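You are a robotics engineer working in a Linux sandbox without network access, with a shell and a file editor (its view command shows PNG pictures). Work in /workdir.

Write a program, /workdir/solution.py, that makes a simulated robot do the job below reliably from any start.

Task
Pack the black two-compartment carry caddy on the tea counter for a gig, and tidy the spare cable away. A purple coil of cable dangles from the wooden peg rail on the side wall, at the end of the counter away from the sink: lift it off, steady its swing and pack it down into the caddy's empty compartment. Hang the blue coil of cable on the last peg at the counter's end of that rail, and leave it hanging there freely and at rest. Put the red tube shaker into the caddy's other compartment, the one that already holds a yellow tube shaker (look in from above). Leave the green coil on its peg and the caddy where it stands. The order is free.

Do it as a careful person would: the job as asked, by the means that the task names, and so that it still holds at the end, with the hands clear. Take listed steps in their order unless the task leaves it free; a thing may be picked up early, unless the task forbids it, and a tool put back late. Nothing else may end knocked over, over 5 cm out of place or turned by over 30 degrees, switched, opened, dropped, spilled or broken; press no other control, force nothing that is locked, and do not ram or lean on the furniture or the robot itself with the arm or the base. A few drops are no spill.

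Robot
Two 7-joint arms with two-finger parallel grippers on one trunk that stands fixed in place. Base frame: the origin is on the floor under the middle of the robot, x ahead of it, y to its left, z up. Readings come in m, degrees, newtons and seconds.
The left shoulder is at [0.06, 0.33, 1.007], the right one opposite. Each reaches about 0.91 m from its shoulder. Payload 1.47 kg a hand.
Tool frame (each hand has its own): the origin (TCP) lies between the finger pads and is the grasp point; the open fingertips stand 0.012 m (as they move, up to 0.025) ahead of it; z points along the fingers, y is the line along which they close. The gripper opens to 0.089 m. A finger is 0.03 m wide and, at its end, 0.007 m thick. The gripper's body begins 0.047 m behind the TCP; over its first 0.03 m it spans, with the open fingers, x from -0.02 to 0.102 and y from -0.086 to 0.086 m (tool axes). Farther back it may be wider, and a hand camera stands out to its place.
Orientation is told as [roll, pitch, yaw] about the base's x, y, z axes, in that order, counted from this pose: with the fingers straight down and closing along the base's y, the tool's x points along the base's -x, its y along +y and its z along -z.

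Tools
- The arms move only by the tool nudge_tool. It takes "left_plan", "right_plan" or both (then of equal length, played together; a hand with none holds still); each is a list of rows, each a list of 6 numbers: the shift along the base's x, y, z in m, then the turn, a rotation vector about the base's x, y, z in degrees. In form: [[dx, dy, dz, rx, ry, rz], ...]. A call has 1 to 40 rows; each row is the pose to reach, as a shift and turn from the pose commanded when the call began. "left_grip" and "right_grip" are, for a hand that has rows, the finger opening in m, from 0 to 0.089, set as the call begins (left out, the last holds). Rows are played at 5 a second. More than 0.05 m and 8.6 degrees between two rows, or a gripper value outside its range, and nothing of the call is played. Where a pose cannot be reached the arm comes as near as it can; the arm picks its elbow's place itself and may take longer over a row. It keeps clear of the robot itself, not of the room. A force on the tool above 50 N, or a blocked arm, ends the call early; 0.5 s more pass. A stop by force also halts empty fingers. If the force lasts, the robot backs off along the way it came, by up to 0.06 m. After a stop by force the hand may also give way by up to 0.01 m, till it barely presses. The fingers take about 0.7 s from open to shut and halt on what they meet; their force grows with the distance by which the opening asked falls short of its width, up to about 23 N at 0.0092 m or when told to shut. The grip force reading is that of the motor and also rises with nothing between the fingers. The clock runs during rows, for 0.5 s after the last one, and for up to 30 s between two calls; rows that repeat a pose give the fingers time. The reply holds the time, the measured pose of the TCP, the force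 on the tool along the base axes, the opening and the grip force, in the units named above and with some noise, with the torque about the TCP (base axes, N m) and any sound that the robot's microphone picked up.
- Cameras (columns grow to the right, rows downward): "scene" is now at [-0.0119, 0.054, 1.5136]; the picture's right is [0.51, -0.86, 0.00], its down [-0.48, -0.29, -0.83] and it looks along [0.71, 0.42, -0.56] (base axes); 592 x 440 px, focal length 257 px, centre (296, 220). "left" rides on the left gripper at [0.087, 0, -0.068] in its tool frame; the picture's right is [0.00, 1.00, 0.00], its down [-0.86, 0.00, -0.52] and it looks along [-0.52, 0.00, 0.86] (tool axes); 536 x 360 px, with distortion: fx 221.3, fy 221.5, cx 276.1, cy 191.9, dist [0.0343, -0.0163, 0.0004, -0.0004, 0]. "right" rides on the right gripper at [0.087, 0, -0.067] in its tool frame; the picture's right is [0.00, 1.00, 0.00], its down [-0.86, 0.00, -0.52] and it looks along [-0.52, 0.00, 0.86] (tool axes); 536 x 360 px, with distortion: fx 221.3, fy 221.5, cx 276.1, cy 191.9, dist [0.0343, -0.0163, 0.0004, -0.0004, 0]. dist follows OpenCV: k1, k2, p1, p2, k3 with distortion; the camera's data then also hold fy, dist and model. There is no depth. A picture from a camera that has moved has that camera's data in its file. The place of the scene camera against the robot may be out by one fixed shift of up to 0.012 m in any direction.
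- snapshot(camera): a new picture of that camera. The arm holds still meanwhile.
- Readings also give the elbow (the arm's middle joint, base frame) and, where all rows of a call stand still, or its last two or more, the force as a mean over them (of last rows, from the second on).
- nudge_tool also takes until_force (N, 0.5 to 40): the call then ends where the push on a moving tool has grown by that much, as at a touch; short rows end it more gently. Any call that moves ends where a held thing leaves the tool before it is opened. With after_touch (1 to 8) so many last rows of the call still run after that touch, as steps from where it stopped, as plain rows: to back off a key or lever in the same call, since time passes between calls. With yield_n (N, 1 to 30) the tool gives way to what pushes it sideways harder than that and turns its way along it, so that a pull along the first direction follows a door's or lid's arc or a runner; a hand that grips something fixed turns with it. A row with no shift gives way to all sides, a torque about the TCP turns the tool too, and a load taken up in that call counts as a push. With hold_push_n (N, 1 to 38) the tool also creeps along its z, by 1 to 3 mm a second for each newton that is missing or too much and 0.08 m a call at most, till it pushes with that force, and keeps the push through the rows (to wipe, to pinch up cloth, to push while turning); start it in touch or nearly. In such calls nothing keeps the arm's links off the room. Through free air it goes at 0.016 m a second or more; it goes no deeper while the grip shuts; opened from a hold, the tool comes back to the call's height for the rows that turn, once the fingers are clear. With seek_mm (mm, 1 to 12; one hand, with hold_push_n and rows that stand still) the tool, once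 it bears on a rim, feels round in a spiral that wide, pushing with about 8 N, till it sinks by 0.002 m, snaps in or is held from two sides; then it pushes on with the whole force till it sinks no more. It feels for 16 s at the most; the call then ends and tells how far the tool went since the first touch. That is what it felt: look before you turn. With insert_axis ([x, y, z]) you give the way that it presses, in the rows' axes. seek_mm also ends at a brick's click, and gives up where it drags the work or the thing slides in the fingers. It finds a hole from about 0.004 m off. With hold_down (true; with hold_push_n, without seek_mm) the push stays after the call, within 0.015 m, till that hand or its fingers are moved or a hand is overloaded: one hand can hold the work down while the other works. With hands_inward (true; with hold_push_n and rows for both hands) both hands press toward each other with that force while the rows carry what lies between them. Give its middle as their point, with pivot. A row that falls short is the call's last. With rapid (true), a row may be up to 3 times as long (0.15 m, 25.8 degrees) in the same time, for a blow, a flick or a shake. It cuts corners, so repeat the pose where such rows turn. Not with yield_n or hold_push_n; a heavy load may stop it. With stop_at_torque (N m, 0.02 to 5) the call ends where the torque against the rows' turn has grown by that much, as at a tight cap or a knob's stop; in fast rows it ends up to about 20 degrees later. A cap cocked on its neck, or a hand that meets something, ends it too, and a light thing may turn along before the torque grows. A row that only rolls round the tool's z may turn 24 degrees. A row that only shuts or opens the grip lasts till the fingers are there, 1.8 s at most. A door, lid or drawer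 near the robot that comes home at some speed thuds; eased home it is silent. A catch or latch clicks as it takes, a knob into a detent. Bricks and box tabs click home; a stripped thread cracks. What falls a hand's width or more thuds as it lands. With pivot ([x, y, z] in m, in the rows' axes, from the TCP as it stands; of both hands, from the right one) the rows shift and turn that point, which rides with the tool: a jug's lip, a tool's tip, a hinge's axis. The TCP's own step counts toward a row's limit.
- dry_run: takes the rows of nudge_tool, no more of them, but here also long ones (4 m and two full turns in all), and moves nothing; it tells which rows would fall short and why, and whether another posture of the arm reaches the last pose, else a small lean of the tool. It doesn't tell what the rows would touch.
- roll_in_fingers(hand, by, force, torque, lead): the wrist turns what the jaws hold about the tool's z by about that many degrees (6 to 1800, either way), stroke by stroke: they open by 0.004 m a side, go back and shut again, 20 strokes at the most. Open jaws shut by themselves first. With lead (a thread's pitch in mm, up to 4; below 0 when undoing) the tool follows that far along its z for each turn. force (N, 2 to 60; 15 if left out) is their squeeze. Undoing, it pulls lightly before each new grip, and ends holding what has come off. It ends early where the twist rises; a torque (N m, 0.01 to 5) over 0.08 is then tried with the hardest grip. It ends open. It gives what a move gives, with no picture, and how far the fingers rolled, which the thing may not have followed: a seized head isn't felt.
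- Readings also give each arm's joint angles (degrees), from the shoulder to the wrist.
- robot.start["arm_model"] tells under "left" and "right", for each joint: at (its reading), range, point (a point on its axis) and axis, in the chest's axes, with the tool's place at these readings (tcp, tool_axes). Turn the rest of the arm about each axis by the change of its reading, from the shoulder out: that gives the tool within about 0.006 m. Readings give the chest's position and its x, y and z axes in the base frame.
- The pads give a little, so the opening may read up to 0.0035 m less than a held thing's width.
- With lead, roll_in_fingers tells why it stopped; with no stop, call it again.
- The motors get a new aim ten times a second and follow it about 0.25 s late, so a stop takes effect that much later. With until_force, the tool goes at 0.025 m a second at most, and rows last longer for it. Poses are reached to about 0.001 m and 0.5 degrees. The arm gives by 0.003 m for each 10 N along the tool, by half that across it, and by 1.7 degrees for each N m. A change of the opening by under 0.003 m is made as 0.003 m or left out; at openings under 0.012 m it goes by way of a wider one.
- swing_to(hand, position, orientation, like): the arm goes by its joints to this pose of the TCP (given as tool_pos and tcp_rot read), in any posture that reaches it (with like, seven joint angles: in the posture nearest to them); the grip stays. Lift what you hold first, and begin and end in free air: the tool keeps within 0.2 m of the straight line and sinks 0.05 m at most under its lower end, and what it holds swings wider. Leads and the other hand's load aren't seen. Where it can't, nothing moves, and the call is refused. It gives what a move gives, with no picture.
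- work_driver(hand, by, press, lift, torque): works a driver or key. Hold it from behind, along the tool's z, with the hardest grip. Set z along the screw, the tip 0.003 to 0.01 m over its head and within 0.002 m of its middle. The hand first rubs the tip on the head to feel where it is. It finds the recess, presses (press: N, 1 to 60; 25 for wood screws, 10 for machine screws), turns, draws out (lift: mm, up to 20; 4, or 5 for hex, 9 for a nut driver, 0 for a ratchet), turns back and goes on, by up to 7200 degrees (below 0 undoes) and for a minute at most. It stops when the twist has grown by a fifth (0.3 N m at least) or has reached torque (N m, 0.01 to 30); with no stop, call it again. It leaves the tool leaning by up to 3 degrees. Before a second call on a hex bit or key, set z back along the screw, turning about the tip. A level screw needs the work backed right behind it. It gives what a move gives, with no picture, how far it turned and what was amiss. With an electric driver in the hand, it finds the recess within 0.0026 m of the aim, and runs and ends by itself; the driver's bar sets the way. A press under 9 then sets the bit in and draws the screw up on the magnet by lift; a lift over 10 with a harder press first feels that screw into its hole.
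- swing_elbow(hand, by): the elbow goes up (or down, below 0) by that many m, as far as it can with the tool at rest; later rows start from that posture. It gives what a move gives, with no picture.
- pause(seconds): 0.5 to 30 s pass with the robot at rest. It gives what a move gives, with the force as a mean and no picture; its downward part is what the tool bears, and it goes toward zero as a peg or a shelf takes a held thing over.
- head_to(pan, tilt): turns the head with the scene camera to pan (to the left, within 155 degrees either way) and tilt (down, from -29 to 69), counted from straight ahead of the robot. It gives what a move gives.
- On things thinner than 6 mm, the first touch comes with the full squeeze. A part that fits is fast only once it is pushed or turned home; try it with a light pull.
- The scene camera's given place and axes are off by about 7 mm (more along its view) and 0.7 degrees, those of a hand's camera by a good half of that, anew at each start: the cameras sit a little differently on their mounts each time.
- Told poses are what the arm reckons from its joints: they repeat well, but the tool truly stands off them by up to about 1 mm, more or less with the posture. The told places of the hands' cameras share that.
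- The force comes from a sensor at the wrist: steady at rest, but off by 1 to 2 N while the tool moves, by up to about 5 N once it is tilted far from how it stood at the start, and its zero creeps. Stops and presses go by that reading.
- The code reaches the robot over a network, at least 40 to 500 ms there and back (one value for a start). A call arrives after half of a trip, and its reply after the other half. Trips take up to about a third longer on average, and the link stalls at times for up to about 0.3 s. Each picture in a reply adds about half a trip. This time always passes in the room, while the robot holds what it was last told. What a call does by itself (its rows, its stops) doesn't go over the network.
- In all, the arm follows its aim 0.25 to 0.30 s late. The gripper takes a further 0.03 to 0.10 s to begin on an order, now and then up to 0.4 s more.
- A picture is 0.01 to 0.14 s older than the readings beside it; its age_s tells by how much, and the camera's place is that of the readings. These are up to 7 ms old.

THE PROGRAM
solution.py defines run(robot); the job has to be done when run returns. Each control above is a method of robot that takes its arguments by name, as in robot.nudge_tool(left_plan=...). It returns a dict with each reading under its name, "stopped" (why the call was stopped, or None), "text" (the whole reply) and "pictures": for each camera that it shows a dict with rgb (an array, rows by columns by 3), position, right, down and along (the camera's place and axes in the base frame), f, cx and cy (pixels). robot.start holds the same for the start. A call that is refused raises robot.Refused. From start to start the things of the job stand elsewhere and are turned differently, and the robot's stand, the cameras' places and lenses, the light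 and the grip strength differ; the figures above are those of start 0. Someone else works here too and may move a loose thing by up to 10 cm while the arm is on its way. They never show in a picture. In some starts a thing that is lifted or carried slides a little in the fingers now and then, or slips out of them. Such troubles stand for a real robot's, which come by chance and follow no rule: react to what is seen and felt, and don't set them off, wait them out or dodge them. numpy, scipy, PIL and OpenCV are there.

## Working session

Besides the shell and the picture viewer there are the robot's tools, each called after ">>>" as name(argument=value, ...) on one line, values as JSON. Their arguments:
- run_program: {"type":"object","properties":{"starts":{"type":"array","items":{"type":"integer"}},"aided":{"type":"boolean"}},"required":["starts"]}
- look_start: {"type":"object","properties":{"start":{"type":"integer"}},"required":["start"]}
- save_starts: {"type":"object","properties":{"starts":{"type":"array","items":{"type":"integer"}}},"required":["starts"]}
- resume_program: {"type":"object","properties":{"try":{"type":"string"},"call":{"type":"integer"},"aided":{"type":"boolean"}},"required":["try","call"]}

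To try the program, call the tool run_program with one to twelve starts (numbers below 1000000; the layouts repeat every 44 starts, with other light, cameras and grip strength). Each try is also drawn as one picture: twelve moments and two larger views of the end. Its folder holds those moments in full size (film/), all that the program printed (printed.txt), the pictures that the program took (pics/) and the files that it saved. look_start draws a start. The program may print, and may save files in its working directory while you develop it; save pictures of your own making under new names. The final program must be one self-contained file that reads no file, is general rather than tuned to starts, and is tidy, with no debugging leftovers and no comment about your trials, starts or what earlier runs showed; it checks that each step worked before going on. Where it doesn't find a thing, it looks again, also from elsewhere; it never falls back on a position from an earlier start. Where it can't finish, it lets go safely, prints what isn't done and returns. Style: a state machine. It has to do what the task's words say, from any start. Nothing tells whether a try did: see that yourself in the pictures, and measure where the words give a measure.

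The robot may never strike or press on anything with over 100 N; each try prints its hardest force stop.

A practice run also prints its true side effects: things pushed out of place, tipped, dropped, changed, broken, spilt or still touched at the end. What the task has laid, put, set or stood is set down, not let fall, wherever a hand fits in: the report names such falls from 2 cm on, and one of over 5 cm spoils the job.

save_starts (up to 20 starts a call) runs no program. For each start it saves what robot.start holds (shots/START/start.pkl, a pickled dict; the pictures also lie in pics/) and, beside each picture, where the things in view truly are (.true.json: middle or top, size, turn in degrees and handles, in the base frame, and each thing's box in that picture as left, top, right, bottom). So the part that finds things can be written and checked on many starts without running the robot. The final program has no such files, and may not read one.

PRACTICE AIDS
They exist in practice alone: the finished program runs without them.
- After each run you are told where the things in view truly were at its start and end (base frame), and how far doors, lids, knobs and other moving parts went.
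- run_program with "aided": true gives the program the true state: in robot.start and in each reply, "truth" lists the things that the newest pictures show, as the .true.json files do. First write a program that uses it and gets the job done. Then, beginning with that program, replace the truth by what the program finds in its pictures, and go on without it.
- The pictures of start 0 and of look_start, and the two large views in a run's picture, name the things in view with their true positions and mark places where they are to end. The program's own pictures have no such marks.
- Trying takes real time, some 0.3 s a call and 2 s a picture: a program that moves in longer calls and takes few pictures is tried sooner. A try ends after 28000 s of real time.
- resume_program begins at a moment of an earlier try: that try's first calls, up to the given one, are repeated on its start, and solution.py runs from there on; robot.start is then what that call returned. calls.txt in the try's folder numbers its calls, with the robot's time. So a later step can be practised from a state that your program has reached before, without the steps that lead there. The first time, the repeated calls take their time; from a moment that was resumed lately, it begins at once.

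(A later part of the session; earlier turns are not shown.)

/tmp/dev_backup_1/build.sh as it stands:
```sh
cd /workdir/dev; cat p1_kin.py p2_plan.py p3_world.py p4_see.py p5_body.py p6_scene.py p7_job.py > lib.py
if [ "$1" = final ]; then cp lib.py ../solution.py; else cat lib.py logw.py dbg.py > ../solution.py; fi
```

```bash
cd /workdir; cat dev/p5_body.py dev/p6_scene.py; cat dev/f4.py dev/f3.py
```

```text
# ------------------------------------------------------------------ moving

HANDS = ("left", "right")


class Stuck(Exception):
    """A step didn't work; the text tells what was seen or felt."""


class Body:
    """The robot's latest readings, and its simple moves."""

    def __init__(self, robot):
        self.robot, self.readings = robot, robot.start
        self.chest = pose(robot.start["chest position"], np.array(robot.start["chest axes"]).T)
        self.arms = {hand: Arm(hand, robot.start["arm_model"][hand], self.chest) for hand in HANDS}
        self.gains = {camera: white_balance(picture["rgb"]) for camera, picture in robot.start["pictures"].items()}
        self.cameras = {}
        for hand in HANDS:
            picture = robot.start["pictures"][hand]
            camera = pose(picture["position"], np.array([picture["right"], picture["down"], picture["along"]]).T)
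            self.cameras[hand] = np.linalg.inv(self.tool(hand)) @ camera

    def call(self, control, **arguments):
        try:
            self.readings = getattr(self.robot, control)(**arguments)
        except self.robot.Refused as refusal:
            raise Stuck(f"{control} was refused: {refusal}")
        return self.readings["stopped"]

    def tool(self, hand):
        rotation = Rotation.from_euler("xyz", self.readings[hand + "_tcp_rot"], degrees=True).as_matrix()
        return pose(self.readings[hand + "_tool_pos"], rotation @ TOOL_DOWN)

    def joints(self, hand):
        return np.array(self.readings[hand + "_joint angles"], float)

    def opening(self, hand):
        return float(np.clip(self.readings[hand + "_opening"], 0, MAX_OPENING))

    def force(self, hand):
        return np.array(self.readings[hand + "_ft_force"], float)

    def balls(self, hand, arm_margin, hand_margin):
        arm, shape = self.arms[hand], hand_balls(self.opening(hand))
        centres = np.concatenate([arm_centres(arm, arm.links(self.joints(hand)))[0], apply(self.tool(hand), shape[:, :3])])
        return np.column_stack([centres, np.concatenate([ARM_BALLS[:, 4] + arm_margin, shape[:, 3] + hand_margin])])

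    def view(self, camera, picture=None):
        picture = picture or self.robot.snapshot(camera=camera)["pictures"][camera]
        return View(camera, picture, self.gains[camera], np.concatenate([self.balls(hand, 0.012, 0.004) for hand in HANDS]))

    def face(self, point):
        """Turns the head to a point."""
        x, y, z = point - np.array(self.robot.start["pictures"]["scene"]["position"]) * Z
        self.call("head_to", pan=float(np.clip(np.degrees(np.arctan2(y, x)), -150, 150)),
                  tilt=float(np.clip(np.degrees(np.arctan2(-z, np.hypot(x, y))), -25, 65)))

    def move(self, hand, target, step=0.025, **options):
        """A straight move that starts and ends softly; gives why it was stopped, if it was."""
        shift, spin = difference(self.tool(hand), target)
        length = max(np.linalg.norm(shift) / step, np.linalg.norm(spin) / min(200 * step, 5.5))
        if length > 36:
            halfway = between(self.tool(hand), target, np.linalg.norm(shift) / 1.5 + 1e-6, np.linalg.norm(spin) / 1.5 + 1e-6)[0]
            return self.move(hand, halfway, step, **options) or self.move(hand, target, step, **options)
        count = int(np.ceil(length)) + 2
        speeds = np.minimum(np.minimum(np.arange(count), np.arange(count)[::-1]) + 1, 3)
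        rows = np.outer(np.cumsum(speeds) / speeds.sum(), np.concatenate([shift, spin]))
        return self.call("nudge_tool", **{hand + "_plan": rows.tolist()}, **options)

    def grip(self, hand, opening):
        self.call("nudge_tool", **{hand + "_plan": [[0.0] * 6] * 4, hand + "_grip": float(opening)})

    def travel(self, hand, choices, obstacles, load=()):
        """Takes the hand to the start of one of the ways; gives that way up to where the fingers work, and the rest."""
        shape = np.concatenate([hand_balls(self.opening(hand)), np.reshape(load, (-1, 4))])
        planner, escapes = Planner(self.arms[hand], obstacles, shape), 0
        if not np.isfinite(planner.price(choices, 500)):
            raise Stuck(f"the {hand} arm can't work there")
        for _ in range(8):
            steps, which = planner.route(self.joints(hand), choices) or (None, None)
            if steps is None:
                out, escapes = planner.escape(self.joints(hand)), escapes + 1
                if out is None or escapes > 2 or self.move(hand, out, until_force=10):
                    raise Stuck(f"the {hand} arm has no free way there")
                continue
            while steps:
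                step = steps.pop(0)
                if isinstance(step, float):
                    stopped = self.call("swing_elbow", hand=hand, by=step + 0.003 * float(np.sign(step)))
                else:
                    stopped = self.move(hand, step)
                if stopped:
                    raise Stuck(stopped)
                if not planner.holds(self.joints(hand), steps, choices.ways[which]):
                    break
            else:
                return np.split(choices.ways[which], [choices.work + 1])
        raise Stuck(f"the {hand} arm doesn't take the postures that were planned")


# ---------------------------------------------------- what is known of the room

LEVEL = (0.012, 0.012, 0, 0, 0, 0)


def alike(a, b):
    """Whether two poses of a round thing are nearly the same."""
    return np.linalg.norm(a[:3, 3] - b[:3, 3]) < 0.03 and abs(a[:3, 2] @ b[:3, 2]) > 0.95


class Scene:
    """Where the room and the things in it were last seen; None stands for not found."""

    def __init__(self, room):
        self.room = room
        self.caddy = self.machine = self.kettle = self.yellow = None
        self.things = {"purple": None, "blue": None, "red": None}
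        self.shapes = {name: coil_shape(name) for name in COILS}
        self.shapes.update(red=shaker_shape("red", True), yellow=shaker_shape("yellow", False), machine=machine_shape(),
                           kettle=kettle_shape(), caddy=caddy_shape(0.012), rough_caddy=caddy_shape(0.03))

    def prepare(self, views):
        machine = [] if self.machine is None else [box(self.machine, *corners) for corners in MACHINE_BLOCKS]
        caddy = [] if self.caddy is None else caddy_boxes(self.caddy) + [box(self.caddy, [*-CADDY_FOOT, -0.001], [*CADDY_FOOT, 0])]
        for view in views:
            view.set_scene(self.room, machine, caddy)
        return views

    def on_counter(self, step, x=(0.13, 0.66), y=(-0.8, 0.05), turns=(0,), own=np.eye(4)):
        """Poses all over a part of the counter's top."""
        return np.array([self.room @ pose([*spot, COUNTER_TOP], turn(Z, degrees)) @ own
                         for spot in grid((*x, step), (*y, step)) for degrees in turns])

    def find_fixtures(self, views):
        """Finds the coffee machine, the kettle, the caddy and the yellow shaker in it."""
        self.prepare(views)
        for name in ("machine", "kettle"):
            found = search(views, self.shapes[name], self.on_counter(0.025, x=(0.4, 0.66)), LEVEL)
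            if found.fit > 0.1 and found.shown > 0.2:
                setattr(self, name, found.pose)
        self.find_caddy(views)

    def find_caddy(self, views):
        guesses = self.on_counter(0.04, x=(0.16, 0.6), y=(-0.85, -0.05), turns=range(0, 180, 15))
        found = search(views, self.shapes["rough_caddy"], guesses, (0.02, 0.02, 0, 0, 0, 6), 3)
        for spread in ((0.008, 0.008, 0, 0, 0, 4), (0.005, 0.005, 0, 0, 0, 1.5)):
            found = refine(views, self.shapes["caddy"], found.pose, spread)
        self.caddy = self.yellow = None
        if found.fit < 0.4 or found.shown < 0.5:
            return
        self.caddy = found.pose
        self.prepare(views)
        guesses = np.array([self.caddy @ pose([x, y, CADDY_FLOOR + SHAKER_HALF])
                            for x, y in grid((-0.09, 0.091, 0.015), (-0.135, 0.136, 0.015)) if abs(x) > 0.025])
        found = search(views, self.shapes["yellow"], guesses, (0.008, 0.008, 0, 0, 0, 0))
        across = apply(np.linalg.inv(self.caddy), found.pose[:3, 3])[0]
        if found.fit > 0.1 and 0.02 < abs(across) < CADDY_RIM[0]:
            self.yellow = found.pose
            self.caddy = self.caddy @ pose(rotation=turn(Z, 0 if across > 0 else 180))

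    def rests(self, name):
        """The ways in which a thing can rest: for each, guesses at its pose and how far they may be off."""
        if name == "red":
            lying = pose(SHAKER_RADIUS * Z, frame(X, Z))
            return [(self.on_counter(0.02, own=pose(SHAKER_HALF * Z)), LEVEL),
                    (self.on_counter(0.03, turns=range(0, 360, 30), own=lying), (0, 0.015, 0.015, 12, 0, 0))]
        hung = np.array([self.room @ pose([0, y, HUNG_HEIGHT], frame(Y, Z)) for y in (0.04, 0.015, -0.01, -0.035)])
        rests = [(self.on_counter(0.02, own=pose(COIL_HALF_THICK * Z, frame(-Z, X))), LEVEL), (hung, (0.005, 0.008, 0.01, 1, 1, 0))]
        if self.caddy is not None:
            packed = [self.caddy @ pose(rotation=turn(Z, degrees)) @ leaning(foot, top, along) for degrees in (0, 180)
                      for foot, top in ((0.085, 0.02), (0.06, 0.02), (0.025, 0.15)) for along in (-0.06, -0.03, 0, 0.03, 0.06)]
            rests.append((np.array(packed), (0.004, 0.012, 0.012, 4, 4, 0)))
        return rests

    def locate(self, name, views):
        """The best sighting of a loose thing, or None."""
        shape = self.shapes[name]
        found = [search(views, shape, guesses, spread) for guesses, spread in self.rests(name)]
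        best = max(found, key=lambda sighting: sighting.score * (1 if sighting is found[0] else 0.8))
        return best if best.fit > 0.1 and best.shown > 0.25 else None

    def update(self, views, names):
        """Takes over where the views show these things; forgets those that are plainly gone from their place."""
        self.prepare(views)
        for name in names:
            found, old = self.locate(name, views), self.things[name]
            was = None if old is None else Sighting(views, self.shapes[name], old)
            if found and (was is None or (was.shown > 0.25 and was.fit < 0)
                          or (found.shown > 0.5 and (alike(old, found.pose) or was.fit < 0.5 * found.fit))):
                self.things[name] = found.pose
            elif was and was.shown > 0.5 and was.fit < -0.1:
                self.things[name] = None

    def hangs(self, name):
        """Whether a coil hangs on the last peg."""
        if name not in COILS or self.things[name] is None:
            return False
        place = np.linalg.inv(self.room) @ self.things[name]
        x, y, z = place[:3, 3]
        return abs(x) < 0.045 and PEG_TIP[1] < y < SIDE_WALL and abs(z - HUNG_HEIGHT) < 0.035 and abs(place[2, 2]) < 0.3

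    def is_done(self, name):
        if name == "blue":
            return self.hangs(name)
        if self.things[name] is None or self.yellow is None:
            return False
        x, y, z = (np.linalg.inv(self.caddy) @ self.things[name])[:3, 3]
        across = x if name == "red" else -x
        return 0.01 < across < CADDY_RIM[0] and abs(y) < CADDY_RIM[1] and z < (0.085 if name == "red" else 0.115)

    def obstacles(self, others, without=None, counter=True):
        """All that is to be kept clear of; where something hasn't been found, all of its part of the counter."""
        boxes, balls = furniture(self.room, counter) + others.boxes, [others.balls]
        if self.caddy is None:
            boxes.append(box(self.room, [0.06, -0.85, 0.9], [BACK_WALL, SIDE_WALL, 1.15]))
        else:
            boxes += caddy_boxes(self.caddy)
        if self.machine is None or self.kettle is None:
            boxes.append(box(self.room, [0.44, -0.85, 0.9], [BACK_WALL, SIDE_WALL, 1.16]))
        for place, make in ((self.machine, machine_boxes), (self.kettle, kettle_boxes), (self.yellow, shaker_boxes)):
            boxes += [] if place is None else make(place)
        for name, place in self.things.items():
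            if name != without and place is not None:
                if name in COILS:
                    balls.append(thing_balls(name, place))
                else:
                    boxes += shaker_boxes(place)
        if without != "purple" and self.things["purple"] is None:
            boxes.append(box(self.room, [-0.105, 0.02, 1.19], [0.105, SIDE_WALL, 1.41]))
        return Obstacles(boxes, np.concatenate(balls))

    def free_places(self, name, obstacles, origin, shoulder):
        """Where on the bare counter a thing from origin can be set down in easy reach, and what each place costs."""
        own = pose(COIL_HALF_THICK * Z, frame(-Z, X)) if name in COILS else pose(SHAKER_HALF * Z)
        edge = COIL_RADIUS + 0.005 if name in COILS else 0.07
        places = self.on_counter(0.025, x=(COUNTER_FRONT + edge, 0.45), y=(SINK_Y[1] + edge, COUNTER_Y[1] - edge), own=own)
        balls, middles = thing_balls(name, np.eye(4)), places[:, :3, 3]
        costs = (tightness(obstacles.gap(carried(places, balls), balls[:, 3]), 0.008, 0.08) + 2 * np.linalg.norm(middles - origin, axis=1)
                 + 12 * np.maximum(np.abs(np.linalg.norm(middles - shoulder, axis=1) - 0.48) - 0.12, 0))
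        best = [i for i in peaks(middles, -costs, 8, 0.04) if np.isfinite(costs[i])]
        return places[best], costs[best] - costs.min(where=np.isfinite(costs), initial=9)

    def shaker_places(self):
        """Where the red shaker can stand in the yellow one's compartment, and what each place costs.

        The places a little above the floor are for where the hand doesn't fit in any deeper.
        """
        spots = np.array([[x, y, z] for x in (0.055, 0.065, 0.073, 0.08) for y in np.linspace(-0.126, 0.126, 13) for z in (0, 0.014, 0.028, 0.04)])
        places = np.array([self.caddy @ pose(spot + (CADDY_FLOOR + SHAKER_HALF) * Z) for spot in spots])
        apart = np.linalg.norm(places[:, :2, 3] - self.yellow[:2, 3], axis=1)
        costs = (15 * np.abs(spots[:, 0] - 0.062) + 0.15 * (np.abs(spots[:, 1]) > 0.11) + 90 * spots[:, 2]
                 + tightness(apart - 0.05, 0.02, 0.1))
        return places[np.isfinite(costs)], costs[np.isfinite(costs)]
from f2 import *
import builtins
# offline plan of the red (or all) on true scenes
def plan(J,name):
    out=[]; lib.print=lambda *a: out.append(' '.join(map(str,a)).strip()[:60]); J.name=name; J.employ=lambda h:setattr(J,'hand',h); t=time.time(); st=J.plan()
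    g=J.grasp
    return '%s | %s | %.0fs'%('; '.join(out),'' if st.__name__!='approach' else 'aside %s tilt %.0f d %.3f s %.3f'%(J.aside,np.degrees(np.arccos(abs(g[2,2]))),0.06-g[2,3],np.hypot(*g[:2,3])) ,time.time()-t)
if __name__=='__main__':
  for s in map(int,sys.argv[2:]):
    J=true_job(s)
    if J is None: print(s,'no caddy'); continue
    for name in sys.argv[1].split(','):
        if name=='blue': J.scene.things['purple']=J.scene.caddy@leaning(0.083,0.02,0)
        if name=='red': packed_scene(J)
        print(s,plan(J,name),flush=True)
from dl import *
s=int(sys.argv[1]); J=true_job(s); rng=np.random.default_rng(0); n=60000
for h in HANDS:
    arm=J.body.arms[h]; ob=J.obstacles(h,'purple',True,True); hb=hand_balls(0.04)
    P=np.c_[rng.uniform(0.02,0.095,n),rng.uniform(0.018,0.15,n),rng.uniform(-0.065,0.065,n),rng.uniform(0,360,n),rng.choice([-60,-45,-30,-15,0,15,30,45,60],n),rng.choice([1,-1],n),rng.choice([0,1],n),rng.choice([0,0.015],n)]
    P=P[np.abs(P[:,0]-P[:,1])<0.125]
    coils=np.array([shifted(J.scene.caddy@leaning(*p[:3]),p[7]*Z) for p in P]); b=thing_balls('purple',np.eye(4))
    ok=ob.gap(carried(coils,b),b[:,3])>-0.0035; P,coils=P[ok],coils[ok]
    G={(t,f):coil_grasp(t,f,0.014) for t in range(-60,61,15) for f in(1,-1)}
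    tools=np.array([c@FACES[int(p[6])]@pose(rotation=turn(Z,p[3]))@G[p[4],p[5]] for c,p in zip(coils,P)])
    gap=ob.gap(carried(tools,hb),hb[:,3]); ok=(gap>-0.003)&(arm.reserve(tools,33)>0); P,tools,gap=P[ok],tools[ok],gap[ok]
    q,own=arm.postures(tools,6.0)
    if not len(q): continue
    ag=ob.gap(arm_centres(arm,arm.links(q))[:,3:],ARM_BALLS[3:,4]); m=np.minimum(gap[own],ag)
    for t in (15,30,45,60):
      for up in (0,0.015):
        c=np.flatnonzero((np.abs(P[own,4])==t)&(P[own,7]==up))
        if len(c):
            i=c[np.argmax(m[c])]; print(h,len(set(own[c])),'hand %.3f arm %.3f'%(gap[own[i]],ag[i]),P[own[i]],apply(np.linalg.inv(J.scene.caddy),tools[own[i],:3,3]),J.scene.caddy[:3,:3].T@tools[own[i],:3,2])
```

```bash
cd /workdir; cat dev/p2_plan.py
```

```text
# --------------------------------------------------------------- clearance

# Balls that wrap the right arm (link, x, y, z, radius) with all joints at zero; the left one mirrors it.
ARM_BALLS = np.array([
    [0, 0, 0, -0.2, 0.06], [0, 0, 0, -0.1, 0.06], [0, 0, 0, 0, 0.06],
    [1, 0, 0.082, 0, 0.055], [1, 0, 0.082, 0.06, 0.05], [1, 0, 0.078, 0.115, 0.05], [1, 0, 0, 0.115, 0.056],
    [2, 0.005, 0, 0.18, 0.05], [2, 0.03, 0, 0.24, 0.048], [2, 0.0525, 0, 0.293, 0.05],
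    [3, 0.0525, -0.08, 0.293, 0.05], [3, 0.015, -0.085, 0.335, 0.045], [3, -0.025, -0.075, 0.38, 0.048],
    [3, -0.025, 0, 0.38, 0.052], [3, -0.025, 0, 0.44, 0.046],
    [4, -0.025, 0, 0.49, 0.044], [4, -0.025, -0.045, 0.53, 0.04], [4, -0.025, -0.07, 0.58, 0.036],
    [4, -0.025, -0.065, 0.6355, 0.042],
    [5, -0.025, 0, 0.6355, 0.043], [5, -0.095, 0, 0.635, 0.048], [5, -0.1, 0, 0.69, 0.044]])
MAX_OPENING = 0.089
STRETCHED = 33.0            # the elbow's angle below which the arm is too near to straight
ARM_ROOM = 0.015            # least distance from the arm's links to anything, on the way
ARM_SQUEEZE = 0.005         # the same where the fingers work, if there is no better way
ARM_COMFORT = 0.05
HAND_ROOM = 0.018           # least distance from the hand and its load to anything, on the way


def fingertip(opening):
    """How far the fingertips stand ahead of the grasp point."""
    return 0.012 + 0.013 * (1 - (opening / MAX_OPENING) ** 2)


def hand_balls(opening, tips=True):
    """Balls (x, y, z, radius) that wrap the gripper and its camera, in the tool's frame."""
    tip, half = fingertip(opening), opening / 2
    balls = [[0, 0, -0.16, 0.04], [0.087, 0, -0.078, 0.022], [0.055, 0, -0.1, 0.014],
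             [-0.036, 0, -0.097, 0.024], [0, 0, -0.067, 0.021]]
    for s in (1, -1):
        balls += [[0, s * 0.044, -0.16, 0.014], [0, s * 0.017, -0.125, 0.036], [0, s * 0.024, -0.095, 0.029],
                  [0, s * 0.032, -0.067, 0.021], [0, s * (half + 0.029), tip - 0.074, 0.015],
                  [0, s * (half + 0.014), tip - 0.052, 0.015]]
        balls += [[x, s * (half + 0.004), tip - back, 0.007]
                  for x in (-0.009, 0.009) for back in ((0.006, 0.02, 0.034) if tips else (0.034,))]
    return np.array(balls)


def carried(tools, balls):
    """Centres of balls that ride on a stack of poses."""
    return balls[:, :3] @ tools[:, :3, :3].transpose(0, 2, 1) + tools[:, None, :3, 3]


def box(place, low, high, rounding=0.0):
    """An obstacle: the box between two corners in the frame place, with rounded upright edges."""
    low, high = np.array(low, float), np.array(high, float)
    return place @ pose((low + high) / 2), (high - low) / 2, rounding


class Obstacles:
    def __init__(self, boxes, balls=()):
        self.boxes = boxes
        self.balls = np.array(balls, np.float32).reshape(-1, 4)

    def gap(self, centres, radii, enough=0.08):
        """Least free distance of each set of balls; centres is sets x balls x 3."""
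        if not len(centres):
            return np.zeros(0)
        points = np.ascontiguousarray(centres.reshape(-1, 3).T, np.float32)
        low, high = points.min(axis=1), points.max(axis=1)
        reach = enough + radii.max()
        distance = np.full(points.shape[1], reach, np.float32)
        for place, half, rounding in self.boxes:
            extent = np.abs(place[:3, :3]) @ half + reach
            if (place[:3, 3] - extent > high).any() or (place[:3, 3] + extent < low).any():
                continue
            inward = place[:3, :3].T
            d = np.abs(inward.astype(np.float32) @ points - (inward @ place[:3, 3:]).astype(np.float32))
            d -= (half - [rounding, rounding, 0]).astype(np.float32)[:, None]
            a, b = np.maximum(d[0], 0), np.maximum(d[1], 0)
            side = np.sqrt(a * a + b * b) + np.minimum(np.maximum(d[0], d[1]), 0) - np.float32(rounding)
            a, b = np.maximum(side, 0), np.maximum(d[2], 0)
            np.minimum(distance, np.sqrt(a * a + b * b) + np.minimum(np.maximum(side, d[2]), 0), out=distance)
        for ball in self.balls:
            if (ball[:3] - ball[3] - reach < high).all() and (ball[:3] + ball[3] + reach > low).all():
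                d = points - ball[:3, None]
                np.minimum(distance, np.sqrt(d[0] * d[0] + d[1] * d[1] + d[2] * d[2]) - ball[3], out=distance)
        return np.minimum((distance.reshape(len(centres), -1) - radii).min(axis=1), enough)

    def gap_along(self, ways, balls):
        """Least free distance of balls that ride along each way (a stack of equally many poses)."""
        if not len(ways):
            return np.zeros(0)
        tools = np.concatenate([ways[:, :1]] + [blend(ways[:, i], ways[:, i + 1], 0.015, 6)
                                                for i in range(ways.shape[1] - 1)], axis=1)
        return self.gap(carried(tools.reshape(-1, 4, 4), balls), balls[:, 3]).reshape(len(ways), -1).min(axis=1)


def blend(starts, ends, step, angle):
    """Equally many poses on each of the straight ways from starts (left out) to ends."""
    shift = ends[:, :3, 3] - starts[:, :3, 3]
    spin = Rotation.from_matrix(ends[:, :3, :3] @ starts[:, :3, :3].transpose(0, 2, 1)).as_rotvec()
    n = int(np.ceil(max(np.linalg.norm(shift, axis=1).max() / step,
                        np.degrees(np.linalg.norm(spin, axis=1).max()) / angle, 1)))
    share = (np.arange(1, n + 1) / n)[None, :, None]
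    out = np.tile(np.eye(4), (len(starts), n, 1, 1))
    turns = Rotation.from_rotvec((spin[:, None] * share).reshape(-1, 3)).as_matrix().reshape(len(starts), n, 3, 3)
    out[:, :, :3, :3] = turns @ starts[:, None, :3, :3]
    out[:, :, :3, 3] = starts[:, None, :3, 3] + shift[:, None] * share
    return out


def arm_centres(arm, links):
    own = links[:, ARM_BALLS[:, 0].astype(int)]
    return np.einsum("nkij,kj->nki", own[..., :3, :3], ARM_BALLS[:, 1:4] * [1, arm.side, 1]) + own[..., :3, 3]


# ---------------------------------------------------------------- planning

class Choices:
    """The cheapest of some ways, from parts of ways and their costs.

    A way is a short row of tool poses that begins in free air, leads to where the fingers work (pose number work),
    and leaves again. The sequel holds postures that the arm has to get to afterwards.
    """

    def __init__(self, parts, work=0, most=120):
        ways, costs = (np.concatenate(column) for column in zip(*parts))
        best = np.argsort(costs)[:min(most, np.isfinite(costs).sum())]
        self.ways, self.costs, self.work, self.sequel = ways[best], costs[best], work, ()

    def cost(self, which, q, ease):
        """What these ways cost when they are begun in these postures."""
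        onward = np.linalg.norm(q[:, None] - self.sequel, axis=2).min(axis=1) / 120 if len(self.sequel) else 0
        return self.costs[which] + discomfort(ease) + onward


class Planner:
    """Finds moves of one arm that keep clear of the room.

    The robot follows a straight move of the tool with the least motion of its joints, and it can swing
    its elbow up or down in between. Both are played through here before they are asked for.
    """

    def __init__(self, arm, obstacles, hand):
        self.arm, self.obstacles, self.hand = arm, obstacles, hand
        self.random = np.random.default_rng(0)

    def gaps(self, ways, balls):
        """Least free distance of balls that ride along each way; below zero also where the way is out of reach."""
        gap = np.where(self.arm.reserve(ways, STRETCHED).min(axis=1) > 0.002, 1.0, -1.0)
        for part in [ways[:, i:i + 1] for i in range(ways.shape[1])] + [ways] * (ways.shape[1] > 1):
            gap[gap > 0] = np.minimum(gap[gap > 0], self.obstacles.gap_along(part[gap > 0], balls))
        return gap

    def ease(self, links, q):
        """How freely the arm stands, in m: the least of its distances and of its joints' reserves."""
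        centres, radii = arm_centres(self.arm, links), ARM_BALLS[:, 4]
        ease = np.minimum(self.obstacles.gap(centres[:, 3:], radii[3:]), 0.003 * (self.arm.slack(q) - 3))
        ease = np.minimum(ease, ARM_ROOM + 0.002 * (q[:, 3] - STRETCHED))
        coarse = self.hand[self.hand[:, 3] > 0.01]
        outer = np.concatenate([centres[:, 17:], carried(links[:, 7], coarse)], axis=1)
        reach = radii[:10, None] + np.concatenate([radii[17:], coarse[:, 3]])
        own = (np.linalg.norm(centres[:, :10, None] - outer[:, None], axis=3) - reach).min(axis=(1, 2))
        fore = (np.linalg.norm(centres[:, 13:18, None] - outer[:, None, 5:], axis=3)
                - radii[13:18, None] - coarse[:, 3]).min(axis=(1, 2))
        return np.minimum(ease, np.minimum(own - 0.012, fore))

    def glide(self, q, ends, with_hand):
        """Plays straight moves through: the postures at their ends, the arm's ease and the hand's gap."""
        tools = blend(self.arm.links(q)[:, 7], ends, 0.03, 6)
        trail, lost = [], np.zeros(len(q), bool)
        for i in range(tools.shape[1]):
            after, missing = self.arm.follow(q, tools[:, i], 2)
            lost |= (missing > 0.002) | (np.abs(after - q).max(axis=1) > 16)
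            q = after
            trail.append(q)
        ease, gap = np.full(len(q), -1.0), np.full(len(q), 1.0)
        trail = np.stack(trail, axis=1)
        lost |= (self.arm.slack(trail).min(axis=1) < 6) | (trail[:, :, 3].min(axis=1) < STRETCHED - 3)
        if not lost.all():
            trail = trail[~lost].reshape(-1, 7)
            links = self.arm.links(trail)
            ease[~lost] = self.ease(links, trail).reshape(-1, tools.shape[1]).min(axis=1)
            if with_hand:
                gaps = self.obstacles.gap(carried(links[:, 7], self.hand), self.hand[:, 3])
                gap[~lost] = gaps.reshape(-1, tools.shape[1]).min(axis=1)
        return q, ease, gap

    def swivel(self, q, wanted):
        """Plays a swing of the elbow towards the wanted postures through: postures, rise and ease."""
        first, links = q, self.arm.links(q)
        tools, heights = links[:, 7], self.arm.elbow(links)[:, 2]
        ease, going, sense = np.full(len(q), 1.0), np.ones(len(q), bool), None
        for _ in range(16):
            free = np.linalg.svd(self.arm.jacobian(links))[2][:, -1]
            due = np.sum(free * (wanted - q), axis=1)
            after = self.arm.follow(q + 6 * np.sign(due)[:, None] * free, tools, 1)[0]
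            next_links = self.arm.links(after)
            rise = self.arm.elbow(next_links)[:, 2] - self.arm.elbow(links)[:, 2]
            sense = np.sign(rise) if sense is None else sense
            going &= (np.abs(due) > 5) & (rise * sense > 0.002) & (self.arm.slack(after) > 8)
            if not going.any():
                break
            q = np.where(going[:, None], after, q)
            links = np.where(going[:, None, None, None], next_links, links)
            ease[going] = np.minimum(ease[going], self.ease(links[going], q[going]))
        rise = self.arm.elbow(links)[:, 2] - heights
        worth = np.abs(rise) > 0.012
        return np.where(worth[:, None], q, first), np.where(worth, rise, 0), np.where(worth, ease, 1.0)

    def through(self, q, ways):
        """The arm's ease along each way, begun in posture q at its first pose."""
        ease = self.ease(self.arm.links(q), q)
        for i in range(1, ways.shape[1]):
            q, part, _ = self.glide(q, ways[:, i], False)
            ease = np.minimum(ease, part)
        return ease

    def entries(self, choices, most=60):
        """Postures from which the arm can run through the ways: postures, whose they are, and their costs."""
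        ways = choices.ways
        q, owner = self.arm.postures(ways[:, 0])
        keep = q[:, 3] > STRETCHED
        q, owner = q[keep], owner[keep]
        for i in range(1, ways.shape[1]):
            keep = np.isin(owner, self.arm.postures(ways[:, i], 12.0)[1])
            q, owner = q[keep], owner[keep]
        if len(q):
            ease = self.ease(self.arm.links(q), q)
            rank = choices.cost(owner, q, ease) + 0.5 * self.random.random(len(q))
            keep = [i for i in np.argsort(rank) if ease[i] > ARM_ROOM][:most]
            q, owner = q[keep], owner[keep]
        if not len(q):
            return q, owner, np.zeros(0)
        ease = self.through(q, ways[owner])
        keep = ease > ARM_SQUEEZE
        return q[keep], owner[keep], choices.cost(owner, q, ease)[keep]

    def price(self, choices, most=60):
        """The cost of the best way that the arm can take at all."""
        return min(self.entries(choices, most)[2], default=np.inf) if len(choices.costs) else np.inf

    def step_over(self, q0, choices):
        """A route of one short step, if some way begins close by and is nearly as good as any."""
        here, ways = self.arm.tool_at(q0), choices.ways
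        apart = np.array([np.linalg.norm(shift) + np.linalg.norm(spin) / 300
                          for shift, spin in (difference(here, way[0]) for way in ways)])
        near = np.flatnonzero(apart < 0.09)
        if not len(near):
            return None
        q, ease, gap = self.glide(np.tile(q0, (len(near), 1)), ways[near, 0], True)
        ease = np.minimum(ease, self.through(q, ways[near]))
        cost = np.where((ease > 0.8 * ARM_SQUEEZE) & (gap > 0.005), choices.cost(near, q, ease) + 8 * apart[near], np.inf)
        which = near[np.argmin(cost)]
        return ([ways[which, 0]], which) if cost.min() < min(self.price(choices), 20) + 1.2 else None

    def route(self, q0, choices, rounds=9, width=70):
        """Steps that lead from posture q0 to the start of one of the ways, and which way that is."""
        short = self.step_over(q0, choices)
        if short:
            return short
        goals, owner, price = self.entries(choices, 500)
        if not len(goals):
            return None
        need_ease, need_gap = self.needs(q0, 1, 0.002)
        price = price + np.linalg.norm(goals - q0, axis=1) / 200
        best = None
        for attempt in range(rounds):
            pick = np.argmin(price - self.random.gumbel(0, 0.15 + 0.08 * attempt, (width, len(goals))), axis=1)
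            found = self.shoot(q0, goals[pick], choices, owner[pick], 1 + (attempt + 1) // 3 + attempt // 5,
                               0.5 + 0.2 * attempt, need_ease, need_gap)
            best = min(found + [best] * bool(best), key=lambda route: route[0], default=None)
            if best and (best[0] < price.min() + 0.5 + 0.25 * attempt or attempt >= 5):
                break
        return best and best[1:]

    def needs(self, q, share, leeway):
        """The ease and the gap that a move from this posture has to keep: the usual ones, or nearly what it has now."""
        links = self.arm.links(q)
        gap = self.obstacles.gap(carried(links[:, 7], self.hand), self.hand[:, 3])[0]
        return min(share * ARM_ROOM, self.ease(links, q[None])[0] - leeway), min(share * HAND_ROOM, gap - leeway)

    def shoot(self, q0, goals, choices, which, stops, spread, need_ease, need_gap):
        """Plays random routes to the goals through; gives (cost, steps, which way) for those that keep clear."""
        n, ways = len(goals), choices.ways[which]
        q, here = np.tile(q0, (n, 1)), self.arm.tool_at(q0)
        alive, cost = np.arange(n), np.zeros(n)
        least, least_gap, steps = np.full(n, 1.0), np.full(n, 1.0), [[] for _ in range(n)]
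        scale = spread * self.random.random((n, 1))
        for leg in range(stops + 2):
            share = min(leg / (stops + 1) + (0.3 if leg == 0 else 0), 1)
            wanted = q0 + (goals[alive] - q0) * share + self.random.normal(0, 25, q.shape) * scale[alive] * (share < 1)
            if leg:
                ends = ways[alive, 0]
                if leg <= stops:
                    ends = self.arm.links(wanted)[:, 7]
                    line = here[:3, 3] + (ways[alive, 0, :3, 3] - here[:3, 3]) * share
                    mix = self.random.random((len(q), 1)) ** 2
                    ends[:, :3, 3] = (line + mix * (ends[:, :3, 3] - line)
                                      + scale[alive] * self.random.normal(0.04 * Z, 0.1, line.shape))
                shift = np.linalg.norm(ends[:, :3, 3] - self.arm.links(q)[:, 7, :3, 3], axis=1)
                after, ease, gap = self.glide(q, ends, True)
                cost[alive] += shift + np.linalg.norm(after - q, axis=1) / 400
                least[alive], least_gap[alive] = np.minimum(least[alive], ease), np.minimum(least_gap[alive], gap)
                for i, end in zip(alive, ends):
                    steps[i].append(end)
                keep = (ease > need_ease) & (gap > need_gap)
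                q, alive, wanted = after[keep], alive[keep], wanted[keep]
                if not len(q):
                    return []
            swung, rise, ease = self.swivel(q, np.where(self.random.random((len(q), 1)) < 0.6, wanted, q))
            use = (rise != 0) & (ease > need_ease)
            q = np.where(use[:, None], swung, q)
            cost[alive] += 0.12 * use
            least[alive] = np.minimum(least[alive], np.where(use, ease, 1.0))
            for i, by in zip(alive[use], rise[use]):
                steps[i].append(float(by))
        ease = self.through(q, ways[alive])
        cost[alive] += choices.cost(which[alive], q, ease) + 0.7 * discomfort(least[alive]) + 0.5 * discomfort(least_gap[alive])
        return [(cost[i], steps[i], which[i]) for i in alive[ease > ARM_SQUEEZE]]

    def escape(self, q0):
        """The end of a short straight move that takes the hand out of a tight place, or None."""
        here, count = self.arm.tool_at(q0), 160
        spins = Rotation.from_rotvec(self.random.normal(0, 8, (count, 3)) * self.random.random((count, 1)), degrees=True)
        shifts = 0.08 * unit(unit(Z - here[:3, 2]) + self.random.normal(0, 0.6, (count, 3)))
        ends = np.array([pose(here[:3, 3] + shift, spin @ here[:3, :3]) for shift, spin in zip(shifts, spins.as_matrix())])
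        _, ease, gap = self.glide(np.tile(q0, (count, 1)), ends, True)
        need_ease, need_gap = self.needs(q0, 1, 0.003)
        room = self.obstacles.gap(carried(ends, self.hand), self.hand[:, 3]) + gap + np.minimum(ease, 0.03)
        ok = (ease > need_ease) & (gap > need_gap)
        return ends[np.argmax(np.where(ok, room, -1))] if ok.any() else None

    def holds(self, q, steps, way):
        """Whether the tool steps of a route, up to the next swing of the elbow, keep clear from posture q."""
        (need_ease, need_gap), q = self.needs(q, 0.7, 0.004), q[None]
        for step in steps:
            if isinstance(step, float):
                return True
            q, ease, gap = self.glide(q, step[None], True)
            if ease[0] < need_ease or gap[0] < need_gap:
                return False
        return self.through(q, way[None])[0] > 0.6 * ARM_SQUEEZE


def discomfort(distance):
    return 1.5 * (1 - np.clip(distance / ARM_COMFORT, 0, 1)) ** 2 + 2 * (1 - np.clip(distance / ARM_ROOM, 0, 1))
```

```bash
cd /workdir/dev; cat dl.py; cat f2.py | head -30; sh build.sh; time python f3.py 5; python lay.py 2>/dev/null | head -50
```

```text
from lib import *
import lib,pickle,json,sys,time
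from viz import room as true_room_
from mont import montage
ALL=[x for x in range(44) if x!=41]
def true_room(s):
    R,o=true_room_(s); return pose(o,R)
def robot_balls(st,r):
    chest=pose(st['chest position'],np.array(st['chest axes']).T); B=[]
    for h in('left','right'):
        a=Arm(h,st['arm_model'][h],chest); L=a.links(r[h+'_joint angles']); hb=hand_balls(r[h+'_opening'])
        T=pose(r[h+'_tool_pos'],Rotation.from_euler('xyz',r[h+'_tcp_rot'],degrees=True).as_matrix()@TOOL_DOWN)
        B+=[np.c_[arm_centres(a,L)[0],ARM_BALLS[:,4]+0.012],np.c_[carried(T[None],hb)[0],hb[:,3]+0.004]]
    return np.concatenate(B)
def start_views(s,cams=('scene','left','right')):
    st=pickle.load(open(f'/workdir/shots/{s}/start.pkl','rb')); B=robot_balls(st,st)
    V=[View(c,st['pictures'][c],white_balance(st['pictures'][c]['rgb']),B) for c in cams]
    for v,c in zip(V,cams): v.rgb=st['pictures'][c]['rgb']
    return V
def err(T,E):
    d=np.linalg.inv(T)@E; return np.r_[d[:3,3]*1000,np.degrees(np.arctan2(d[1,0],d[0,0]))]
def mismatch(v,room):
    W,H=v.size; u,w=np.meshgrid(np.arange(W,dtype=float),np.arange(H,dtype=float)); rays=v.rays(u,w).reshape(-1,3)
    a,b=room_surfaces(v.position,rays.T,stand_in(room)[None]); lab=(a+2*b).reshape(H,W)
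    im=cv2.undistort(v.rgb,v.lens,np.array([0.0343,-0.0163,0,0,0])*(v.trust==1))[...,::-1].copy(); im=(255*(im/255)**0.7).astype(np.uint8)
    wood,teal=v.maps['wood']*v.free,v.maps['teal']*v.free
    im[((lab==1)&(wood<-0.3))|((lab==2)&(teal<-0.3))]=(255,0,255); im[((lab!=1)&(wood>0.3))|((lab!=2)&(teal>0.3))]=(0,255,0)
    im[v.free<0.5]//=3
    return im
def run_views(folder):
    st,log=pickle.load(open(folder+'/log.pkl','rb'))[:2]; last=st; out=[]
    for n,k,r in log:
        if 'left_tool_pos' in r: last=r
        if n=='snapshot':
            c=k['camera']; v=View(c,r['pictures'][c],white_balance(st['pictures'][c]['rgb']),robot_balls(st,last)); v.rgb=r['pictures'][c]['rgb']; v.truth=r.get('truth'); v.cam=c; v.read=last; out.append(v)
    return out
def truths(folder,s):
    st,log=pickle.load(open(folder+'/log.pkl','rb'))[:2]; R=true_room(s); D={}
    L=list(st.get('truth',[]))
    for n,k,r in log: L+=r.get('truth',[])
    return truth_poses(L,R)
def truth_poses(L,R):
    D={}
    for t in L:
        c=t.get('centre'); n=t['name']
        if n=='carry caddy': D.setdefault('caddy',pose(np.array(c)*[1,1,0]+0.91*Z,turn(Z,t['yaw']-90)))
        if n=='coffee machine pod lever': D.setdefault('machine',pose(np.array(c)*[1,1,0]+0.91*Z+0.093*R[:3,0],R[:3,:3]))
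        if n=='kettle base': D['kettle']=pose(np.array(c)*[1,1,0]+0.91*Z,R[:3,:3])
        if n=='kettle lid': D.setdefault('kettle',pose(np.array(c)*[1,1,0]+0.91*Z,R[:3,:3]))
        if n=='kettle switch_': D.setdefault('kettle',pose(np.array(c)*[1,1,0]+0.91*Z+R[:3,:3]@[0.098,0.052,0],R[:3,:3]))
        if n=='tube shaker': D.setdefault('red' if c[2]==0.97 else 'yellow',pose(c))
        if n=='coiled cable' and t['tilt']<10: D.setdefault('blue',pose(c))
    D['purple']=R@pose([0,0.041,1.297],frame(Y,Z))
    return D
class Replay:
    class Refused(Exception): pass
def job_at(folder,call,state=None):
    """A Job as it stood at the last state entry with that call number."""
    st,log,states=pickle.load(open(folder+'/log.pkl','rb'))
    s=[s for s in states if s[1]==call and state in (None,s[0])][-1]
    r=Replay(); r.start=st; J=Job(r)
    for n,k,rep in log[:call]:
        if 'left_tool_pos' in rep: J.body.readings=rep
    J.scene=Scene(s[5]['room']); J.scene.__dict__.update(s[5]); J.name,J.hand,J.grasp=s[2:5]
    if len(s)>7: (J.way_in,J.way_out),J.aside=s[6:8]
    return J,log
def view_at(folder,call):
    st,log=pickle.load(open(folder+'/log.pkl','rb'))[:2]; last=st
    for n,k,r in log[:call]:
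        if 'left_tool_pos' in r: last=r
    c=k['camera']; v=View(c,r['pictures'][c],white_balance(st['pictures'][c]['rgb']),robot_balls(st,last)); v.rgb=r['pictures'][c]['rgb']; v.truth=r.get('truth'); v.cam=c; v.read=last
    return v
def sheet(folder,calls,out='/tmp/m.png',cols=3,scale=0.75):
    st,log=pickle.load(open(folder+'/log.pkl','rb'))[:2]; ims=[]
    for c in calls:
        n,k,r=log[c-1]; im=cv2.resize(np.ascontiguousarray(r['pictures'][k['camera']]['rgb'][...,::-1]),(int(536*scale),int(360*scale)),interpolation=cv2.INTER_AREA)
        cv2.putText(im,str(c),(4,14),0,0.5,(0,255,255)); ims.append(im)
    ims+=[0*ims[0]]*(-len(ims)%cols); cv2.imwrite(out,np.vstack([np.hstack(ims[i:i+cols]) for i in range(0,len(ims),cols)]))
np.set_printoptions(precision=3,suppress=True,linewidth=170)
def true_job(s,folder=None,caddy=None):
    """A Job on layout s with the true scene (from a run's truth if there is one)."""
    import glob
    fs=[folder] if folder else [f for f in sorted(glob.glob('../runs/0[1-9]*')) if int(f.split('start')[1])%44==s and glob.glob(f+'/log.pkl')]
    st=pickle.load(open(f'/workdir/shots/{s}/start.pkl','rb')); r=Replay(); r.start=st; J=Job(r); R=true_room(s); D={}
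    for f in fs:
        for k,v in truths(f,s).items(): D.setdefault(k,v)
    if not D:
        L=[t for p in glob.glob(f'/workdir/shots/{s}/pics/*.true.json') for t in (lambda x:x if isinstance(x,list) else x['things'])(json.load(open(p)))]
        D=truth_poses(L,R)
    if 'caddy' not in D: return None
    if 'yellow' not in D: D['yellow']=D['caddy']@pose([0,0,0]); D['yellow'][:3,3]+=R[:3,:3]@[0.084,-0.134,0.064]
    if apply(np.linalg.inv(D['caddy']),D['yellow'][:3,3])[0]<0: D['caddy']=D['caddy']@pose(rotation=turn(Z,180))
    D.setdefault('machine',pose(D['caddy'][:3,3]+R[:3,:3]@[0.296,0.12,0],R[:3,:3])); D.setdefault('kettle',pose(D['machine'][:3,3]+R[:3,:3]@[0.02,0.258,0],R[:3,:3]))
    sc=J.scene=Scene(R); sc.caddy,sc.machine,sc.kettle,sc.yellow=(D[k] for k in('caddy','machine','kettle','yellow')); sc.things={k:D[k] for k in GOALS}
    sc.things['blue']=sc.things['blue']@pose(rotation=turn(X,180)); J.hand=None
    return J
from f1 import *
def packed_scene(J):
    J.scene.things['purple']=J.scene.caddy@leaning(0.083,0.02,0); J.scene.things['blue']=J.scene.room@pose([0,0.03,1.3],frame(Y,Z))
if __name__=='__main__':
  for s in map(int,sys.argv[1:]):
    J=true_job(s); packed_scene(J); R=np.linalg.inv(J.scene.room)
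    print(s,{k:apply(R,v[:3,3])[:2] for k,v in dict(caddy=J.scene.caddy,mach=J.scene.machine,ket=J.scene.kettle,red=J.scene.things['red']).items()})
    for h in HANDS:
        r=sample_red(J,h,40000)
        c=sorted([x for x in r if x[3]>30],key=lambda x:-x[0]); done=[]
        for x in c:
            if all(abs(x[4][1]-y[1])>12 or abs(x[4][4]-y[4])>0.006 for y in done) and len(done)<4: done.append(x[4]); print('  ',h,'hand %.3f arm %.3f elbow %.0f'%x[1:4],x[4])
left 10 hand 0.005 arm 0.045 [  0.033   0.144  -0.049 321.646 -15.     -1.      1.      0.015] [-0.122 -0.102  0.156] [-0.636 -0.203 -0.744]
left 1 hand -0.002 arm 0.028 [ 0.034  0.135 -0.054 18.519 30.     1.     1.     0.   ] [-0.121 -0.027  0.159] [-0.607  0.474 -0.638]
left 15 hand 0.018 arm 0.045 [ 0.055  0.148 -0.026 26.116 30.     1.     1.     0.015] [-0.131  0.011  0.175] [-0.608  0.449 -0.655]
left 8 hand 0.006 arm 0.032 [ 0.049  0.133 -0.051 13.514 45.     1.     1.     0.   ] [-0.12  -0.031  0.169] [-0.534  0.688 -0.492]
left 38 hand 0.025 arm 0.048 [ 0.066  0.141 -0.044 27.165 45.     1.     1.     0.015] [-0.125 -0.005  0.182] [-0.494  0.629 -0.6  ]
left 23 hand 0.017 arm 0.037 [ 0.048  0.119 -0.014 28.232 60.     1.     1.     0.   ] [-0.104  0.027  0.167] [-0.287  0.763 -0.579]
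left 60 hand 0.027 arm 0.031 [ 0.074  0.134 -0.003 13.332 60.     1.     1.     0.015] [-0.123  0.016  0.193] [-0.4    0.843 -0.361]
right 13 hand 0.003 arm 0.044 [ 0.036  0.146 -0.06  38.923 15.     1.     1.     0.015] [-0.124 -0.006  0.155] [-0.634  0.201 -0.747]
right 6 hand 0.000 arm 0.042 [ 0.027  0.132 -0.046 50.985 30.     1.     1.     0.   ] [-0.102  0.021  0.135] [-0.448  0.315 -0.837]
right 50 hand 0.016 arm 0.051 [  0.044   0.141   0.025 327.641 -30.     -1.      1.      0.015] [-0.121 -0.021  0.169] [-0.564 -0.422 -0.71 ]
right 31 hand 0.012 arm 0.029 [ 0.071  0.136  0.012 34.648 45.     1.     1.     0.   ] [-0.118  0.061  0.165] [-0.5    0.582 -0.641]
right 81 hand 0.023 arm 0.048 [  0.077   0.139   0.032 327.018 -45.     -1.      1.      0.015] [-0.122 -0.015  0.182] [-0.519 -0.593 -0.616]
right 55 hand 0.023 arm 0.024 [  0.022   0.114  -0.061 318.326 -60.     -1.      1.      0.   ] [-0.093 -0.118  0.148] [-0.115 -0.647 -0.754]
right 119 hand 0.034 arm 0.049 [  0.078   0.135   0.028 338.698 -60.     -1.      1.      0.015] [-0.123 -0.003  0.19 ] [-0.369 -0.807 -0.462]
0 [-0.37 -0.5   0.  ] [ 21 -41] [ 30 -55] [ 51 -29] [53 -4] [37 -9] [ 21 -10]
1 [-0.47 -0.51 45.  ] [ 21 -42] [ 30 -55] [ 51 -30] [53 -4] [37 -7] [ 21 -11]
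2 [-0.37 -0.46  0.  ] [ 21 -49] [ 30 -62] [ 51 -37] [ 53 -11] [ 36 -13] [ 21 -18]
3 [-0.47 -0.51 45.  ] [ 21 -51] [ 30 -65] [ 51 -40] [ 53 -14] [ 36 -25] [ 19 -21]
4 [-0.42 -0.46 45.  ] [ 24 -45] [ 33 -58] [ 54 -33] - [43  3] [22 -7]
5 [-0.42 -0.46  0.  ] [ 23 -53] [ 15 -39] [ 55 -32] [57 -7] [ 44 -21] [ 20 -19]
6 [-0.37 -0.46  0.  ] [ 21 -52] [ 30 -65] [ 51 -40] [ 53 -14] [38 -5] [ 21 -21]
7 [-0.42 -0.46 45.  ] [ 21 -53] [ 30 -66] [ 51 -41] [ 53 -15] [ 37 -11] [ 22 -16]
8 [-0.42 -0.46  0.  ] [ 21 -40] [ 30 -53] [ 51 -28] [53 -2] [38 -3] [21 -9]
9 [-0.37 -0.81 45.  ] [ 21 -48] [ 30 -62] [ 51 -36] [ 53 -11] [ 39 -10] [ 22 -11]
10 [-0.47 -0.5   0.  ] [ 21 -47] [ 30 -60] [ 51 -35] - [ 38 -15] [ 21 -16]
11 [-0.37 -0.5   0.  ] [ 21 -53] [ 30 -66] [ 51 -41] - [ 36 -21] [ 21 -22]
12 [-0.42 -0.46  0.  ] [ 21 -47] [ 30 -60] [ 51 -35] [53 -9] [ 41 -45] [25 -8]
13 [-0.42 -0.46 45.  ] [ 25 -45] [ 33 -58] [ 54 -33] - [ 41 -14] [24 -7]
14 [-0.42 -0.46  0.  ] - - - - [ 41 -17] [21 -9]
15 [-0.37 -0.46  0.  ] - - - - [ 35 -18] [19 -9]
16 [-0.42 -0.46 45.  ] [ 21 -43] [ 30 -56] [ 51 -31] - [ 37 -12] [ 20 -10]
17 [-0.42 -0.46  0.  ] [ 25 -52] [ 12 -61] [ 51 -29] [53 -4] [ 22 -29] [ 20 -12]
18 [-0.42 -0.46 45.  ] [ 24 -45] [ 33 -58] [ 54 -33] - [41 -9] [24 -7]
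19 [-0.47 -0.51 45.  ] [ 21 -53] [ 30 -67] [ 51 -41] - [ 38 -17] [ 21 -19]
20 [-0.37 -0.81 45.  ] - [ 33 -58] - - [42  3] [22 -9]
21 [-0.42 -0.5   0.  ] - - - - [43 -1] [ 23 -11]
22 [-0.47 -0.46 45.  ] [ 26 -45] [ 34 -58] - - [45 -4] [21 -7]
23 [-0.47 -0.51 45.  ] [ 25 -45] [ 34 -58] - - [ 40 -17] [ 20 -10]
24 [-0.47 -0.51 45.  ] [ 25 -45] [ 33 -58] - - [ 43 -14] [ 22 -10]
25 [-0.47 -0.46  0.  ] - - - - [37 -6] [ 21 -16]
26 [-0.42 -0.5   0.  ] - - - - [ 37 -11] [ 21 -17]
27 [-0.42 -0.46  0.  ] - - - - [ 39 -11] [19 -4]
28 [-0.42 -0.46 45.  ] [ 21 -52] [ 30 -65] [ 51 -40] [ 53 -14] [ 40 -28] [ 19 -20]
29 [-0.47 -0.46 45.  ] [ 21 -52] - [ 51 -40] - [ 38 -24] [ 19 -16]
30 [-0.37 -0.5   0.  ] - - - - [ 36 -20] [ 21 -16]
31 [-0.37 -0.4  90.  ] [ 21 -40] [ 30 -53] [ 51 -28] [53 -2] [39 -6] [22 -4]
32 [-0.37 -0.81 45.  ] [ 21 -50] [ 30 -64] - - [ 37 -11] [ 18 -15]
33 [-0.47 -0.46  0.  ] - - - - [37  0] [20 -8]
34 [-0.42 -0.46  0.  ] - - - - [ 38 -26] [ 21 -22]
35 [-0.37 -0.5   0.  ] [ 21 -50] [ 30 -64] [ 51 -38] [ 53 -13] [ 19 -27] [26 -8]
36 [-0.47 -0.51 45.  ] [ 21 -48] [ 30 -61] - - [ 37 -17] [21 -6]
37 [-0.47 -0.51 45.  ] [ 21 -41] [ 30 -54] - - [ 38 -15] [22 -4]
38 [-0.47 -0.46  0.  ] - - - - [ 39 -13] [21 -9]
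39 [-0.42 -0.5  45.  ] [ 21 -39] [ 30 -53] [ 51 -27] - [38 -9] [21 -8]
40 [-0.47 -0.46  0.  ] [ 25 -44] [ 33 -58] [ 55 -32] [57 -7] [ 42 -19] [21 -5]
42 [-0.42 -0.46  0.  ] - - - - [ 42 -14] [24 -5]
43 [-0.42 -0.46 45.  ] [ 25 -45] [ 33 -58] [ 54 -33] - [41 -4] [21 -3]
real	0m52.152s
user	0m54.798s
sys	0m1.858s
```

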